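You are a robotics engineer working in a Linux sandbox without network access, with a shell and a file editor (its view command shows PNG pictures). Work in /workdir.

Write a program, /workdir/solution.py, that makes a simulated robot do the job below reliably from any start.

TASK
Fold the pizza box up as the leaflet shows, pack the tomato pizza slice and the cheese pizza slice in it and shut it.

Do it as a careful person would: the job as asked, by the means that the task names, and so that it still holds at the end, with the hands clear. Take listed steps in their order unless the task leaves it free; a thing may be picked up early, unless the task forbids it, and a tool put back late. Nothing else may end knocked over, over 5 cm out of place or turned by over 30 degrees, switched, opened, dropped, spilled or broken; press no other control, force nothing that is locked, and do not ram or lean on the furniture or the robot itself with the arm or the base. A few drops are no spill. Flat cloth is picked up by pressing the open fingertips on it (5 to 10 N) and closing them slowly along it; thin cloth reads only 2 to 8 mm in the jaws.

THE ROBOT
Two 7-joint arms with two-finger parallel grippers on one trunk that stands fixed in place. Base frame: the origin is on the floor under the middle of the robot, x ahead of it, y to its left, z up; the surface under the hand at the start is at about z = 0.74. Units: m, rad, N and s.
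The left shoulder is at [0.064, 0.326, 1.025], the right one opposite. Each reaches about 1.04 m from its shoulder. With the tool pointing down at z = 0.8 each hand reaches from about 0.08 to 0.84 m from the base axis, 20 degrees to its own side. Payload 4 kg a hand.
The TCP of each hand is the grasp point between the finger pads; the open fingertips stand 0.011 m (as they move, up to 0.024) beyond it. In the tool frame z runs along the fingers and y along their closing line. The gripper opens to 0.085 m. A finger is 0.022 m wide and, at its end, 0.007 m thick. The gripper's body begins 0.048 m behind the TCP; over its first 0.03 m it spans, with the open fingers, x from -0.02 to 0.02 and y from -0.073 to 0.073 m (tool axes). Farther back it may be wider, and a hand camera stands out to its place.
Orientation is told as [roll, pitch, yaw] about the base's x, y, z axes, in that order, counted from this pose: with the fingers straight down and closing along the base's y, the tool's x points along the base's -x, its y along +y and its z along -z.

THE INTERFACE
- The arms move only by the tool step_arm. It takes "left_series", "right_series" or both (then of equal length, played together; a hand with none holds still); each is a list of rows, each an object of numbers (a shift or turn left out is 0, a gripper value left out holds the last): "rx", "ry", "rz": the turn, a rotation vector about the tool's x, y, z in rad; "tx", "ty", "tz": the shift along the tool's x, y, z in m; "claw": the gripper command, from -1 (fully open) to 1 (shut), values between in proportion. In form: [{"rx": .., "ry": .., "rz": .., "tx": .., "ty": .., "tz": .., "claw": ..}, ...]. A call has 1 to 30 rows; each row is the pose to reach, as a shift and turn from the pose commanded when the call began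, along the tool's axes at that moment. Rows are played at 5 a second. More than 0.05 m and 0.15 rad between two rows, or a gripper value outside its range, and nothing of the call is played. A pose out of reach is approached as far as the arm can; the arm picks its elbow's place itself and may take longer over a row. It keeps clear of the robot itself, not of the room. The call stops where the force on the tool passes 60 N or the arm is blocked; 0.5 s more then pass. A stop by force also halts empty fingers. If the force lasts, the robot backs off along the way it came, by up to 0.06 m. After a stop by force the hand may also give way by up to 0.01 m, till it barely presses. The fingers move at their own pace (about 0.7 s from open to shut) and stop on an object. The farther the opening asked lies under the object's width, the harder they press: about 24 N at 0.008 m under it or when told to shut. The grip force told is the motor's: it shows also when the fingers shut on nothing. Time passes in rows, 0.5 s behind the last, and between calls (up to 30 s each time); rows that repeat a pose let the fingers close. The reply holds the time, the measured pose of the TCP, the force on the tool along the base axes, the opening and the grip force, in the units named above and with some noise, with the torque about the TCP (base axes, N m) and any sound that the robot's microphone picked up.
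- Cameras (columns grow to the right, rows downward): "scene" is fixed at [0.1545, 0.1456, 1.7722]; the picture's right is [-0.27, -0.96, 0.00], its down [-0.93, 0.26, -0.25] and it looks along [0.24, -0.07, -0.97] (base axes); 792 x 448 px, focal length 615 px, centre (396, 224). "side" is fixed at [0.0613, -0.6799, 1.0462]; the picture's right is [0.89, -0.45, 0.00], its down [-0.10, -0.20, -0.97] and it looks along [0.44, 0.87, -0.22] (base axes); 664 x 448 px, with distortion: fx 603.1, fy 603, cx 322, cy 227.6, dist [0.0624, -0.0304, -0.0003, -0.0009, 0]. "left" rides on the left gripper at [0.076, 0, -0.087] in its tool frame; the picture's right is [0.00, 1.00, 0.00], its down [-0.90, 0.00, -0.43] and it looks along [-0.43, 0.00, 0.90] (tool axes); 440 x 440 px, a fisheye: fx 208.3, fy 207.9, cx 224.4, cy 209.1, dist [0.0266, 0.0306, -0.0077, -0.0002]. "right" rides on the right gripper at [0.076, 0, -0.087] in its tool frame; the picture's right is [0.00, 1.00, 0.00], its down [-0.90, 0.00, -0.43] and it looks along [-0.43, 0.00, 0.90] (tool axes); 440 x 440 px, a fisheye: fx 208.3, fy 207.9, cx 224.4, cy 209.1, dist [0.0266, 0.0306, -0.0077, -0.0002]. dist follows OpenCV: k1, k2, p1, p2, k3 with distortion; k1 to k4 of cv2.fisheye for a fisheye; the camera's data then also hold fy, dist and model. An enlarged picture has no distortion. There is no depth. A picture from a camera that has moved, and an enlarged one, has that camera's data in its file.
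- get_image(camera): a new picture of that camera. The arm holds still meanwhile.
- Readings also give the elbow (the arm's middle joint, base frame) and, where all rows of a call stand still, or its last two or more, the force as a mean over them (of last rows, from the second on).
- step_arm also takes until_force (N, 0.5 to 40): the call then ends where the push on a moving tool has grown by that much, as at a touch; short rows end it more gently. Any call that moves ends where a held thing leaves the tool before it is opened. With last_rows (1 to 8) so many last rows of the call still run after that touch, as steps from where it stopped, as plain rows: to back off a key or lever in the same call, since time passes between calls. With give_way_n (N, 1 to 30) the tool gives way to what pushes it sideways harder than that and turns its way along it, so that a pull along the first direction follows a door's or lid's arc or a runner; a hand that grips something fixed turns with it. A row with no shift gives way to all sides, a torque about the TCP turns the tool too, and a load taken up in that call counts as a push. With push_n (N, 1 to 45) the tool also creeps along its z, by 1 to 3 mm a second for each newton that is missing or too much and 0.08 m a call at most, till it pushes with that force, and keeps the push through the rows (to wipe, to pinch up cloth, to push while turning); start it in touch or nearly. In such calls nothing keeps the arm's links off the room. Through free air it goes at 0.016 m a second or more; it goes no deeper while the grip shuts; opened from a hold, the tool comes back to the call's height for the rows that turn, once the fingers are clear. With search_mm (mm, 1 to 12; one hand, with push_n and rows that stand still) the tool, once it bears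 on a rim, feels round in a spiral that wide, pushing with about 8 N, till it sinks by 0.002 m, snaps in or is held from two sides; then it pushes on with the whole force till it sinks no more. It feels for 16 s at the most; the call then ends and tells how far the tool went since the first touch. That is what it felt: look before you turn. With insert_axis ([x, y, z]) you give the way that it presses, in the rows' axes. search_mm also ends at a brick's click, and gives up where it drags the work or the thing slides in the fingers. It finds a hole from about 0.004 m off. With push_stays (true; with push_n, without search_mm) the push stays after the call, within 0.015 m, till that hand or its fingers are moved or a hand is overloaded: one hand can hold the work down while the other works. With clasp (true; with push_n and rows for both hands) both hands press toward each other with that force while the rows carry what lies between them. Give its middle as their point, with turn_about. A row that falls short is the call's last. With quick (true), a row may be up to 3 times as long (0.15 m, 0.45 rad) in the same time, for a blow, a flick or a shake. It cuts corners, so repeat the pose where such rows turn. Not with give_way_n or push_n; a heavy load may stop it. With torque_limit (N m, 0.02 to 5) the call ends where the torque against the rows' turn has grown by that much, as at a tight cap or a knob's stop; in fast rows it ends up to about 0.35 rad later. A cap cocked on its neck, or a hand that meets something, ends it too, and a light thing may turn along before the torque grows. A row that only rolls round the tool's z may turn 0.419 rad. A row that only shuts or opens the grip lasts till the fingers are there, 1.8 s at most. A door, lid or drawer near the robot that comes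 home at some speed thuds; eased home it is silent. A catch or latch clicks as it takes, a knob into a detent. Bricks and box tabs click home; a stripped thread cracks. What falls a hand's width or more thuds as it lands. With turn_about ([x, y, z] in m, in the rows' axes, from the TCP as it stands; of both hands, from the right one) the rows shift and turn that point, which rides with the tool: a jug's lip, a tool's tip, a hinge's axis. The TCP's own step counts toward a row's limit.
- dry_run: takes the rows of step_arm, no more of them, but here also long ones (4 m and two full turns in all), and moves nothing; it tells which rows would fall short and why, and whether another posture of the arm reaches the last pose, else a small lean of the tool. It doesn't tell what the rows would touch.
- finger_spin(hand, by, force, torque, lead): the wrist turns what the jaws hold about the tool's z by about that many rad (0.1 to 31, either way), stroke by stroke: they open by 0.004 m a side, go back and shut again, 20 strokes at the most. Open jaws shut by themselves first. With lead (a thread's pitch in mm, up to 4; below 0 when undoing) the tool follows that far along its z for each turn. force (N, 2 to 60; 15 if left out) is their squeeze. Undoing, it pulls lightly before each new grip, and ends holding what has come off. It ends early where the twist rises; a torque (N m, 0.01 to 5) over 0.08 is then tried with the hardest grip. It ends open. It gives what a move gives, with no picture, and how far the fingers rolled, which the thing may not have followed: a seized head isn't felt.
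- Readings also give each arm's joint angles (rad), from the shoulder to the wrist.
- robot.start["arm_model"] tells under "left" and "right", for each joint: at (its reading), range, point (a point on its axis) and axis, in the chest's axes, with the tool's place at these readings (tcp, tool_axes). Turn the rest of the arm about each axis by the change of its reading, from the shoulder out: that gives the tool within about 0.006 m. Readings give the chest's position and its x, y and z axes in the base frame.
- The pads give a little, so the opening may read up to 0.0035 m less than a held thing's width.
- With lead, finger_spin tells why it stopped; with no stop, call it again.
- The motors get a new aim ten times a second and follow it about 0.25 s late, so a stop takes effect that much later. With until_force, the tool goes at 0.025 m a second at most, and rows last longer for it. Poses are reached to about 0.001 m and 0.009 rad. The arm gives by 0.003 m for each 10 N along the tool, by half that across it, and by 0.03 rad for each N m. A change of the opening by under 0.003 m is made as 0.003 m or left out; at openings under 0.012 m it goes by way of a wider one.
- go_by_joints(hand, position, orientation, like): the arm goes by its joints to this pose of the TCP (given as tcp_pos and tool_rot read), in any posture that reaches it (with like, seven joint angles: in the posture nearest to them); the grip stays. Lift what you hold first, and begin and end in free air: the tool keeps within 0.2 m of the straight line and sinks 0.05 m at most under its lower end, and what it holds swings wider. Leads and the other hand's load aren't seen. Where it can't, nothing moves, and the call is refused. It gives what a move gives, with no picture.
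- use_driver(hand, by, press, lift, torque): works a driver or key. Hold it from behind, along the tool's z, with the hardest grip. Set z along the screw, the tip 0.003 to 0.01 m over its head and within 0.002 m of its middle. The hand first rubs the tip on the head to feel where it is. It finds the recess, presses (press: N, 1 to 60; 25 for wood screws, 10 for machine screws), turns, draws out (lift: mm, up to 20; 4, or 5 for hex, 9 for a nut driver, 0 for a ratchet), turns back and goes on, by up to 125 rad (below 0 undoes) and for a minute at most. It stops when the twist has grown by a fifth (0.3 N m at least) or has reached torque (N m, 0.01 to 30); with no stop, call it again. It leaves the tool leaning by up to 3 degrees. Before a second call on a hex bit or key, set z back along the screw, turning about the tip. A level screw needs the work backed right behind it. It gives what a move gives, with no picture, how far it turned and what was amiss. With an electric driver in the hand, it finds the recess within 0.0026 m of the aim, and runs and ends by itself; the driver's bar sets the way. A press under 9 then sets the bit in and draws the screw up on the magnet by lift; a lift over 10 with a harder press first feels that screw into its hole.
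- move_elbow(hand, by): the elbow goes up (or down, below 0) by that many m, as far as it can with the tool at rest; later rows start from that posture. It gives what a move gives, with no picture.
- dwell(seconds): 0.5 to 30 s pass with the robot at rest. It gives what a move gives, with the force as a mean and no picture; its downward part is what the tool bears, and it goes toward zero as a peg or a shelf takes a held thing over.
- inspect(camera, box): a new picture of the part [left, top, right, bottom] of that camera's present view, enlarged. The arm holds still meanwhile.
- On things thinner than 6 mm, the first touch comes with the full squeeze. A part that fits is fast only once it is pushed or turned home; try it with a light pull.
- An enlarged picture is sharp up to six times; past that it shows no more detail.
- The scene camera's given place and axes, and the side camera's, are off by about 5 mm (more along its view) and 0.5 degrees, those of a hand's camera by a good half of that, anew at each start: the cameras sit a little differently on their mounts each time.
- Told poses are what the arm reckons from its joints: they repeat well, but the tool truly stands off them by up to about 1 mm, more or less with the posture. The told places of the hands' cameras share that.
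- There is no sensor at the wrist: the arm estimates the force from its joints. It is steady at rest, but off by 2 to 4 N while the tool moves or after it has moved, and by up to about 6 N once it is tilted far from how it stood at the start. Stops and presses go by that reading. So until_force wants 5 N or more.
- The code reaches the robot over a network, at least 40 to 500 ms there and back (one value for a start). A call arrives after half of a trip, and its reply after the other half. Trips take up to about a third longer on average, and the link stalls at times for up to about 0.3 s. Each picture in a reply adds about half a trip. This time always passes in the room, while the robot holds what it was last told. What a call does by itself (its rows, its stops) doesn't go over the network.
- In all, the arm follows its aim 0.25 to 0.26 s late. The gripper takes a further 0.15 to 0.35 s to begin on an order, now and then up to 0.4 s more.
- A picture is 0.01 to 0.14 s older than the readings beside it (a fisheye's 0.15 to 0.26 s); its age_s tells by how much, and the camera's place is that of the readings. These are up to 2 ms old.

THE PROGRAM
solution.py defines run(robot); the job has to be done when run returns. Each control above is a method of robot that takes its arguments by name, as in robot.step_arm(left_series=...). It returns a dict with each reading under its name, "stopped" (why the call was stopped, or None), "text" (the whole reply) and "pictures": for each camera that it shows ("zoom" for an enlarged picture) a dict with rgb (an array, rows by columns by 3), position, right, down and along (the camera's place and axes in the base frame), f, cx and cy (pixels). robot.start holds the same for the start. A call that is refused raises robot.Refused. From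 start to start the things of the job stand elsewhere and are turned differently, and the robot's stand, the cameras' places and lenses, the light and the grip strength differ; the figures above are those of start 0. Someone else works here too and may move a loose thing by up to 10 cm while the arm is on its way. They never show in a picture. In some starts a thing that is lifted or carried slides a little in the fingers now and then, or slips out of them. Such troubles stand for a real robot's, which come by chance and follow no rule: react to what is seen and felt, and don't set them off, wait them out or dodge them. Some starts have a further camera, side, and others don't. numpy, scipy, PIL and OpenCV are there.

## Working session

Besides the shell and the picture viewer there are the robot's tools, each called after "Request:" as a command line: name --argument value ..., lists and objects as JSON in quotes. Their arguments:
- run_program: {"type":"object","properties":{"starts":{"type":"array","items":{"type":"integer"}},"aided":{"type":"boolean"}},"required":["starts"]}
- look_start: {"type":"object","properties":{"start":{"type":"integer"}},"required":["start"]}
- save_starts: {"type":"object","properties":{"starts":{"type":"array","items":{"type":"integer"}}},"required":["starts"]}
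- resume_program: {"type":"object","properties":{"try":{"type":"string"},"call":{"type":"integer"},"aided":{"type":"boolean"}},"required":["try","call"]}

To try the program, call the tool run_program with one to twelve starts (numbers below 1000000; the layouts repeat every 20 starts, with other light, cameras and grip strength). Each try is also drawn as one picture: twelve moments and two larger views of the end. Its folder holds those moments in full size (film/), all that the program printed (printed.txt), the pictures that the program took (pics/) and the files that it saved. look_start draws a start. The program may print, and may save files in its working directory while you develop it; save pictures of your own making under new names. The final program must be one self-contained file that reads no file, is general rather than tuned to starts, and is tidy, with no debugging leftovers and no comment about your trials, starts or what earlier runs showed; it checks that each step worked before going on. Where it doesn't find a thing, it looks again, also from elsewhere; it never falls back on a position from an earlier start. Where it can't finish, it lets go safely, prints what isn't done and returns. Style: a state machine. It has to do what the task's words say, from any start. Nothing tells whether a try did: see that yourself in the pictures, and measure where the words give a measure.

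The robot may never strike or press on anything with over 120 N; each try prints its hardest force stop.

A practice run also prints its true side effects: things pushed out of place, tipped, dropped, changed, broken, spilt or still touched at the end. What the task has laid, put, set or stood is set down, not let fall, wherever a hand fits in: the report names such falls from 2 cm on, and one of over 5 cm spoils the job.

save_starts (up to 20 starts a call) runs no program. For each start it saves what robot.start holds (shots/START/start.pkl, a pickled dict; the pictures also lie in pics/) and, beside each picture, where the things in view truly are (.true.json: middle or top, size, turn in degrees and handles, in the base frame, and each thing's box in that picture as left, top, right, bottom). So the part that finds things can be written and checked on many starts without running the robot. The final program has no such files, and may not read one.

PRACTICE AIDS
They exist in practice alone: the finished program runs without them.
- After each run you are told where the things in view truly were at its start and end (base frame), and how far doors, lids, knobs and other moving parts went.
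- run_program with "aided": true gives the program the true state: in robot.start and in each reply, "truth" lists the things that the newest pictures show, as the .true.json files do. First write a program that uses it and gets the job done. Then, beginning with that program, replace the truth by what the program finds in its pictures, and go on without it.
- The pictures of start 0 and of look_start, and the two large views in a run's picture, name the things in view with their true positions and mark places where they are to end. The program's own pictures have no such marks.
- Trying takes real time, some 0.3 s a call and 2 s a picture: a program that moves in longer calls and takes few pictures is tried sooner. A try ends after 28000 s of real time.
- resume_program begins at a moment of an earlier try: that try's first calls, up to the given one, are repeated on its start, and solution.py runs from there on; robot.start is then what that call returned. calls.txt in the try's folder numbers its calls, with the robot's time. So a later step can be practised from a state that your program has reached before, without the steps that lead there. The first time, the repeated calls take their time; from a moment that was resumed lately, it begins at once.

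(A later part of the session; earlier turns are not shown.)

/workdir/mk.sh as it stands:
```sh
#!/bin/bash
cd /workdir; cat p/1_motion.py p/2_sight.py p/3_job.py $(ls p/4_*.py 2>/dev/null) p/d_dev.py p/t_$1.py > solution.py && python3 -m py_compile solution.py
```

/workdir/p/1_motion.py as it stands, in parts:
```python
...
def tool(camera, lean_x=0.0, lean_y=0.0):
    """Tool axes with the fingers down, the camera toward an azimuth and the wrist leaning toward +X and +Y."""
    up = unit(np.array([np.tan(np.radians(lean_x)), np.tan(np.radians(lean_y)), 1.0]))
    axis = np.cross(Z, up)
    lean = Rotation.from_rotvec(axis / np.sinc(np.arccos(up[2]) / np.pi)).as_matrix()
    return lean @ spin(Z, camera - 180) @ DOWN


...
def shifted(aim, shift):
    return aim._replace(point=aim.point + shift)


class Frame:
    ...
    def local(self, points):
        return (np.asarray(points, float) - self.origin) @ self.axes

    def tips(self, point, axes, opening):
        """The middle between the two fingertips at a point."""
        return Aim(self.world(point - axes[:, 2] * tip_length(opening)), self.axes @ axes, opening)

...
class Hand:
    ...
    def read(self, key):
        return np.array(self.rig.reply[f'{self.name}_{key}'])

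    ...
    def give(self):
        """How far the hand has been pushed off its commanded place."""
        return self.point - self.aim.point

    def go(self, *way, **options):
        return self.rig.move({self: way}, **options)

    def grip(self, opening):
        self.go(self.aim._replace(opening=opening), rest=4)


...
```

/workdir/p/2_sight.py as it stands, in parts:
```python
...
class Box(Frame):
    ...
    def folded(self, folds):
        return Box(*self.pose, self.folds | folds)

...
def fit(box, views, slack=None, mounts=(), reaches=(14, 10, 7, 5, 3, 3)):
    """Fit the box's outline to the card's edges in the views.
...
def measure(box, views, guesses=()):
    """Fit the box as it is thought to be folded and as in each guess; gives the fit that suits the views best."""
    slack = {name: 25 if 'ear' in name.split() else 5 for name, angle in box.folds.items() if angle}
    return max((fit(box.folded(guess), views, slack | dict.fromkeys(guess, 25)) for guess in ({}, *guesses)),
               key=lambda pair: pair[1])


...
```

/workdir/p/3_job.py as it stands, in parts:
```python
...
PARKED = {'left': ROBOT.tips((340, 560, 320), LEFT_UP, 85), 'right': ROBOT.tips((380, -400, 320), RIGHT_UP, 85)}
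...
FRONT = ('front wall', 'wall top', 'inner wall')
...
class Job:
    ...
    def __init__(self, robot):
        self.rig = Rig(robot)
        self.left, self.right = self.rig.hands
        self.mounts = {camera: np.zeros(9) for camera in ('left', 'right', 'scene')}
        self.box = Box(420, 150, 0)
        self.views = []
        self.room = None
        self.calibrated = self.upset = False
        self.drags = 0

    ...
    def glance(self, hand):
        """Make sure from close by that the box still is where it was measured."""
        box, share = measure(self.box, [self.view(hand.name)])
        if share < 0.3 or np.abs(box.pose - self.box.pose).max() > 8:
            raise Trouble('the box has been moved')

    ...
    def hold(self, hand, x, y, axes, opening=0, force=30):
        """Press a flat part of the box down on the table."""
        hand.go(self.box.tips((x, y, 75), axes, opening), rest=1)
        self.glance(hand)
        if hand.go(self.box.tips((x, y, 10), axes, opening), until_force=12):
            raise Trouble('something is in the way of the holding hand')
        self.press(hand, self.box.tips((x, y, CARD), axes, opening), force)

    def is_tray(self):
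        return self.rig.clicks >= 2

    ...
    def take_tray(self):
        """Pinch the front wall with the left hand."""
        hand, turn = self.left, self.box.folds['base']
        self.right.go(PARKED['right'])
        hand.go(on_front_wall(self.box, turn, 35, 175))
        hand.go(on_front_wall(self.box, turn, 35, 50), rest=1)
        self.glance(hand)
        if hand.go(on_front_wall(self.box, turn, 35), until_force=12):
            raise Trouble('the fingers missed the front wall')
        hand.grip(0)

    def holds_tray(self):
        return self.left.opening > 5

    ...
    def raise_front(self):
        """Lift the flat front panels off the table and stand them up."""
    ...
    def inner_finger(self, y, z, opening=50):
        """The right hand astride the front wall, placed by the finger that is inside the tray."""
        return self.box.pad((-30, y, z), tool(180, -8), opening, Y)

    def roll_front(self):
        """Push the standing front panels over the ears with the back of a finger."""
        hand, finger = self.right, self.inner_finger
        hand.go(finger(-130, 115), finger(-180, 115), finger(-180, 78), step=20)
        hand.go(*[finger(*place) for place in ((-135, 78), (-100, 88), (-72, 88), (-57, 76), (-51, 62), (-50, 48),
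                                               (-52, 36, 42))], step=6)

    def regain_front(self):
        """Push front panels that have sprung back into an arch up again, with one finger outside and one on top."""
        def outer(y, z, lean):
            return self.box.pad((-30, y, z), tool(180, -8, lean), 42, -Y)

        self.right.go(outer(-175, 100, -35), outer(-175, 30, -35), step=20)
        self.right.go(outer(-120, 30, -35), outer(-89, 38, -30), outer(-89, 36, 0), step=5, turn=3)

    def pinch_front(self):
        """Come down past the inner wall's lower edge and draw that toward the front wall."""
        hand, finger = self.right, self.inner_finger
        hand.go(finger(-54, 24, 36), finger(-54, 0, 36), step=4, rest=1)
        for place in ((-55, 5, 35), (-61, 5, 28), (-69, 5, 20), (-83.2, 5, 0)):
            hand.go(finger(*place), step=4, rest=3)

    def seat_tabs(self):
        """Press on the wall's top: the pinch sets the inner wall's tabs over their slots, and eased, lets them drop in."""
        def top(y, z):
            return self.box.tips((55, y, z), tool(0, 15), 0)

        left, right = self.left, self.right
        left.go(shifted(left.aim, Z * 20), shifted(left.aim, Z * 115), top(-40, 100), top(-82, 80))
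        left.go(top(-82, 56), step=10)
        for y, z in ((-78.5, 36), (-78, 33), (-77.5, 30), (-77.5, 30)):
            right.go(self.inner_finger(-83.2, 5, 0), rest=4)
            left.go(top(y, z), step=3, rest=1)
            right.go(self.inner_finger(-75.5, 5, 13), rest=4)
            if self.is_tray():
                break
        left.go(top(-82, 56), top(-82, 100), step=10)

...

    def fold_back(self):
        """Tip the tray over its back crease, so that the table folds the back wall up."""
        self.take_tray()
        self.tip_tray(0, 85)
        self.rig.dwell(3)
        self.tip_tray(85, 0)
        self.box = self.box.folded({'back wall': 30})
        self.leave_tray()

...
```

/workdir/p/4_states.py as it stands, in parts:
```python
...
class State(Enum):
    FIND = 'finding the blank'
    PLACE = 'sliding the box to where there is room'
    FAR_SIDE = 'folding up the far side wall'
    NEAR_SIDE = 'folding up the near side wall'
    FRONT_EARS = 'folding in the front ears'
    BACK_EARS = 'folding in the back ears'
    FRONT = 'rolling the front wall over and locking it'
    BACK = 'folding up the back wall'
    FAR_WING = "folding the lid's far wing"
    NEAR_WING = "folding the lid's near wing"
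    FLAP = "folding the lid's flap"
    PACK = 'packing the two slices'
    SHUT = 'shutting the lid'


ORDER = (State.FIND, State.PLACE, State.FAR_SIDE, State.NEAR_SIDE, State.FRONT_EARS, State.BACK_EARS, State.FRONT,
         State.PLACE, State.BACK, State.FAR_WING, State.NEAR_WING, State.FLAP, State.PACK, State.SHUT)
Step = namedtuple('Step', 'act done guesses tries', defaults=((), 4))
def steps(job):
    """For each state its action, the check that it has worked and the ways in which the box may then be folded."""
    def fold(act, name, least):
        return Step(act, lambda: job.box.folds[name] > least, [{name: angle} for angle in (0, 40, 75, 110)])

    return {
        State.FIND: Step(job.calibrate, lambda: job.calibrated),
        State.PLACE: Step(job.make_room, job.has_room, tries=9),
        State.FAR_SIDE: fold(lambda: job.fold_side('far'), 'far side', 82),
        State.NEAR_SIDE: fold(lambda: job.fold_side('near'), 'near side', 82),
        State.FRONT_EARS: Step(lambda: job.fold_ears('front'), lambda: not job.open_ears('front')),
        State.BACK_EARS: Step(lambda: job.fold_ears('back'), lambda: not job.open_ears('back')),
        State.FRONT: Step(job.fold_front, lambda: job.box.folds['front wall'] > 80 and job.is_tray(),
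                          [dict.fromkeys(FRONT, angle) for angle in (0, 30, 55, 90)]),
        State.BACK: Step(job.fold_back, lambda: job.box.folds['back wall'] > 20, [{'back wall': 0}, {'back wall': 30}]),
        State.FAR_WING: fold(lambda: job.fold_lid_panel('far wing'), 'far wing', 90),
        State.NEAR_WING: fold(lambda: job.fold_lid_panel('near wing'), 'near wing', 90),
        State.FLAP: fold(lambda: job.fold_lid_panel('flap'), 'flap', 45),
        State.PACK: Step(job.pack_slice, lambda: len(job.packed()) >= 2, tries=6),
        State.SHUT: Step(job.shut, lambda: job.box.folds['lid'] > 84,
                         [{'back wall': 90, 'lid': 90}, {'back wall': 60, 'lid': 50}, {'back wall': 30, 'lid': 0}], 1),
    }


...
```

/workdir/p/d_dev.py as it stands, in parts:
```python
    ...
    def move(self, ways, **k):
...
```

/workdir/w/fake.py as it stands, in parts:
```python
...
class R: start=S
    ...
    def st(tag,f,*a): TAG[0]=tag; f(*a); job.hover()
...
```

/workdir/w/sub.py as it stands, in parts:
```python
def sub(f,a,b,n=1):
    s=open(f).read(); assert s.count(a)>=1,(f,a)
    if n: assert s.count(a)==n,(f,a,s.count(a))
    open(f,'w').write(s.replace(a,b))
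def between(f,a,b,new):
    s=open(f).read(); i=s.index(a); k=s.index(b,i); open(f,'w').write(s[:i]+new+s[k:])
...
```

```bash
cd /workdir; cp -r p p_062; python3 - <<'EOF'
exec(open('/workdir/w/sub.py').read())
between(j, "    def seat_tabs(self):", "    def fold_back(self):", '''    def press_top(self, x, y, z, axes):
        """Press the shut left fingers on the front wall's top, and give the height at which they come to rest."""
        hand = self.left
        hand.go(self.box.tips((x, y, 61), axes, 0), step=10)
        # The arm drifts toward the wall's outside as it presses, so it aims farther in.
        hand.go(self.box.tips((x, y, 56), axes, 0), self.box.tips((x, y + 4.3, z), axes, 0), step=3, rest=2)
        return z + hand.give[2]

    def seat_tabs(self):
        """Press on the wall's top: the pinch sets the inner wall's tabs over their slots, and eased, lets them drop in."""
        left, right, axes = self.left, self.right, tool(0, 15)
        left.go(shifted(left.aim, Z * 20), shifted(left.aim, Z * 115), self.box.tips((55, -40, 100), axes, 0),
                self.box.tips((55, -80, 80), axes, 0))
        for z in (37, 35, 33, 33):
            right.go(self.inner_finger(-83.2, 5, 0), rest=4)
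            ridge = self.box.local(right.point)[1] + 3
            self.press_top(55, ridge, z, axes)
            right.go(self.inner_finger(-75.5, 5, 13), rest=4)
            if self.is_tray():
                break
        left.go(self.box.tips((55, ridge, 56), axes, 0), self.box.tips((55, ridge, 100), axes, 0), step=10)

    def press_front(self):
        """Press the top of the standing front wall down flat, which drives the tabs right home."""
        def over(z):
            return self.box.tips((0, -80.5, z), tool(0), 0)

        self.right.go(PARKED['right'])
        self.left.go(over(130), over(100), rest=1)
        self.glance(self.left)
        self.left.go(over(75))
        self.top_is_flat = 48.5 < self.press_top(0, -80.5, 33, tool(0)) < 52.5
        self.left.go(over(56), over(100), step=10)
        self.left.go(self.box.tips((30, 60, 200), tool(45), 0))

    def fold_front(self):
        left, right, box = self.left, self.right, self.box
        if box.folds['front wall'] > 80:
            return self.press_front()
        clear = box.tips((-100, -150, 130), tool(180), 50)
        self.rig.move({right: [clear], left: [box.tips((0, 68, 130), tool(0, 0, 12), 0)]})
        self.hold(left, 0, 68, tool(0, 0, 12), force=32)
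        if box.folds['front wall'] < 30:
            self.raise_front()
        if box.folds['front wall'] < 30 or box.folds['wall top'] + box.folds['inner wall'] < 70:
            self.roll_front()
        else:
            self.regain_front()
        self.pinch_front()
        self.seat_tabs()
        right.go(self.inner_finger(-68, 6, 30), rest=4)
        right.go(self.inner_finger(-50, 20, 80), rest=3)
        right.go(self.inner_finger(-50, 100, 80), clear, step=15)
        left.go(box.tips((30, 100, 160), tool(0), 0))
        if self.is_tray():
            self.box = box.folded(dict.fromkeys(FRONT, 90))

''')
sub(j, "self.calibrated = self.upset = False", "self.calibrated = self.upset = self.top_is_flat = False")
sub(j, """        hand.grip(0)

    def holds_tray""", """        hand.grip(0)
        self.top_is_flat = False

    def holds_tray""")
sub(st, """    BACK = 'folding up""", """    TOP = "pressing the front wall's top down flat"
    BACK = 'folding up""")
sub(st, """         State.PLACE, State.BACK, State.FAR_WING, State.NEAR_WING, State.FLAP, State.PACK, State.SHUT)""",
"""         State.TOP, State.PLACE, State.BACK, State.FAR_WING, State.NEAR_WING, State.FLAP, State.TOP, State.PACK,
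         State.SHUT)""")
sub(st, """        State.BACK: Step""", """        State.TOP: Step(job.press_front, lambda: job.top_is_flat, tries=6),
        State.BACK: Step""")
sub(st, """{'back wall': 30, 'lid': 0}], 1),""", """{'back wall': 30, 'lid': 0}]),""")
sub(si, """    return max((fit(box.folded(guess), views, slack | dict.fromkeys(guess, 25)) for guess in ({}, *guesses)),
               key=lambda pair: pair[1])
""", """    fits = [fit(box.folded(guess), views, slack | dict.fromkeys(guess, 25)) for guess in ({}, *guesses)]
    return max(fits, key=lambda pair: pair[1] - any(pair[0].folds[name] < -20 for guess in guesses for name in guess))
""")
EOF
cat w/sub.py; grep -n "def press_top" -B3 -A3 p/3_job.py; cat w/fake.py | head -70
```

```text
def sub(f,a,b,n=1):
    s=open(f).read(); assert s.count(a)>=1,(f,a)
    if n: assert s.count(a)==n,(f,a,s.count(a))
    open(f,'w').write(s.replace(a,b))
def between(f,a,b,new):
    s=open(f).read(); i=s.index(a); k=s.index(b,i); open(f,'w').write(s[:i]+new+s[k:])
m='/workdir/p/1_motion.py'; j='/workdir/p/3_job.py'; st='/workdir/p/4_states.py'; si='/workdir/p/2_sight.py'; dv='/workdir/p/d_dev.py'
336-        for place in ((-55, 5, 35), (-61, 5, 28), (-69, 5, 20), (-83.2, 5, 0)):
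337-            hand.go(finger(*place), step=4, rest=3)
338-
339:    def press_top(self, x, y, z, axes):
340-        """Press the shut left fingers on the front wall's top, and give the height at which they come to rest."""
341-        hand = self.left
342-        hand.go(self.box.tips((x, y, 61), axes, 0), step=10)
# offline dry run of solution.py's motions: gripper-gripper clearance and reach
import sys,pickle
src=open('/workdir/solution.py').read(); exec(src)
from dev import survey
import lay
ns2={}; exec(open('/workdir/w/lib.py').read(),ns2)
S=pickle.load(open('/workdir/shots/1/start.pkl','rb'))
K={n:ns2['Kin'](S['arm_model'][n],np.array(S['chest position']),S['chest axes']) for n in('left','right')}
Q={}; worst={}
class R: start=S
def fsend(self,rows,**o):
    for i in range(len(next(iter(rows.values())))):
        for h,a in rows.items():
            h.aim=a[i]
            if h.name in Q and IK:
                Q[h.name],e=K[h.name].ik(a[i].point/1000,a[i].axes,Q[h.name],n=25,margin=.02)
                if e>.002: worst[TAG[0]+' IK '+h.name]=min(worst.get(TAG[0]+' IK '+h.name,(0,)),(-round(e*1000),job.box.local(a[i].point).round().tolist(),Q[h.name].round(2).tolist()))
        if np.linalg.norm(self.left.aim.point-self.right.aim.point)<300 and not IK:
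            g=gap(self.left.aim,self.right.aim)
            worst[TAG[0]]=min(worst.get(TAG[0],(1e9,)),(round(g),job.box.local(self.left.aim.point).round().tolist(),job.box.local(self.right.aim.point).round().tolist()))
Rig.send=fsend; Rig.call=lambda *a,**k:None
def swing(self,h,aim,like): h.aim=aim; Q[h.name]=np.array(like)
Rig.swing=swing
Hand.give=property(lambda s:np.zeros(3))
def lift(self,hand,finger,width,out,*on):
    try: _lift(self,hand,finger,width,out,*on)
    except Trouble: pass
Job.lift_edge=lift; Job.press=_press; Job.glance=lambda *a:None
Job.open_ears=lambda *a:['near','far']; Job.packed=lambda s:[]
_read=Hand.read; Hand.read=lambda s,k: 3 if k=='gripper_force' else _read(s,k)
Job.grasp_slice=_grasp
IK=len(sys.argv)>2
for s in eval(sys.argv[1]):
    F,sc,Ls,Rs=survey(s); job=Job(R); worst.clear(); Q.clear()
    job.view=lambda c:View(sc,np.zeros(9))
    TAG[0]='survey'; job.survey(True); b=job.box; job.survey=lambda **k:job.park(); fit=lambda *a,**k:(b,1); job.calibrate(); exec(src[src.index('def fit('):src.index('def measure(')])
    def st(tag,f,*a): TAG[0]=tag; f(*a); job.hover()
    job.room=Room(View(sc,np.zeros(9)),b); job.survey=lambda **k:job.park(); st('drag',job.make_room)
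    for side in ('far', 'near'): st(side + ' side', job.fold_side, side)
    for end in ('front', 'back'): st(end + ' ears', job.fold_ears, end)
    Job.holds_tray=lambda s:True; job.rig.clicks=2
    st('front', job.fold_front); keep=job.box; job.box=keep.folded({'front wall':50,'wall top':30,'inner wall':70}); st('regain',job.fold_front)
    st('slide',job.make_room); st('back', job.fold_back)
    job.box=job.box.folded({'base':33}); st('level',job.make_room)
    for name in ('far wing', 'near wing', 'flap'): st(name, job.fold_lid_panel, name)
    for k in ('tomato','cheese'):
        e=lay.things(s)[k+' pizza slice']; fr=Frame(*np.array(e['centre'][:2])*1000,(e['yaw']+110)%180-110)
        job.find_slice=lambda n:(job.park(),fr)[1]; loose_slices=lambda *a:[Slice(fr,1,0)]
        st(k,job.pack_slice)
    st('shut',job.shut)
    for k,v in worst.items():
        if not IK or 'IK' in k: print(s,k,v)
```

```bash
cd /workdir; python3 - <<'EOF'
exec(open('/workdir/w/sub.py').read())
sub('/workdir/w/fake.py', "    st('slide',job.make_room)", "    st('top',job.press_front); st('slide',job.make_room)")
EOF
./mk.sh a; cd w; python3 fake.py "[1]"
```

```text
1 survey (94, [-18.0, 100.0, 211.0], [37.0, -136.0, 211.0])
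1 drag (124, [-0.0, 82.0, 244.0], [0.0, -118.0, 244.0])
1 far side (21, [78.0, -50.0, 55.0], [-40.0, -50.0, 7.0])
1 near side (11, [30.0, 50.0, 7.0], [-78.0, 50.0, 55.0])
1 front ears (41, [0.0, 59.0, 7.0], [-68.0, -58.0, 39.0])
1 back ears (41, [-68.0, 58.0, 39.0], [0.0, -59.0, 7.0])
1 front (30, [31.0, 16.0, 121.0], [-33.0, -83.0, 29.0])
1 regain (30, [31.0, 16.0, 121.0], [-33.0, -83.0, 29.0])
1 top (124, [0.0, 100.0, 211.0], [0.0, -100.0, 211.0])
1 slide (124, [0.0, 100.0, 211.0], [0.0, -100.0, 211.0])
1 back (160, [0.0, 100.0, 211.0], [-10.0, -136.0, 222.0])
1 level (179, [0.0, 155.0, 211.0], [-0.0, -100.0, 211.0])
1 far wing (10, [26.0, 264.0, 31.0], [-50.0, 199.0, 6.0])
1 near wing (0, [22.0, 242.0, 6.0], [-75.0, 208.0, 29.0])
1 flap (21, [0.0, 266.0, 52.0], [-0.0, 164.0, 6.0])
1 tomato (77, [0.0, 155.0, 211.0], [35.0, 2.0, 58.0])
1 cheese (77, [0.0, 155.0, 211.0], [35.0, 2.0, 58.0])
1 shut (66, [-0.0, 40.0, 84.0], [-0.0, -88.0, 76.0])
```

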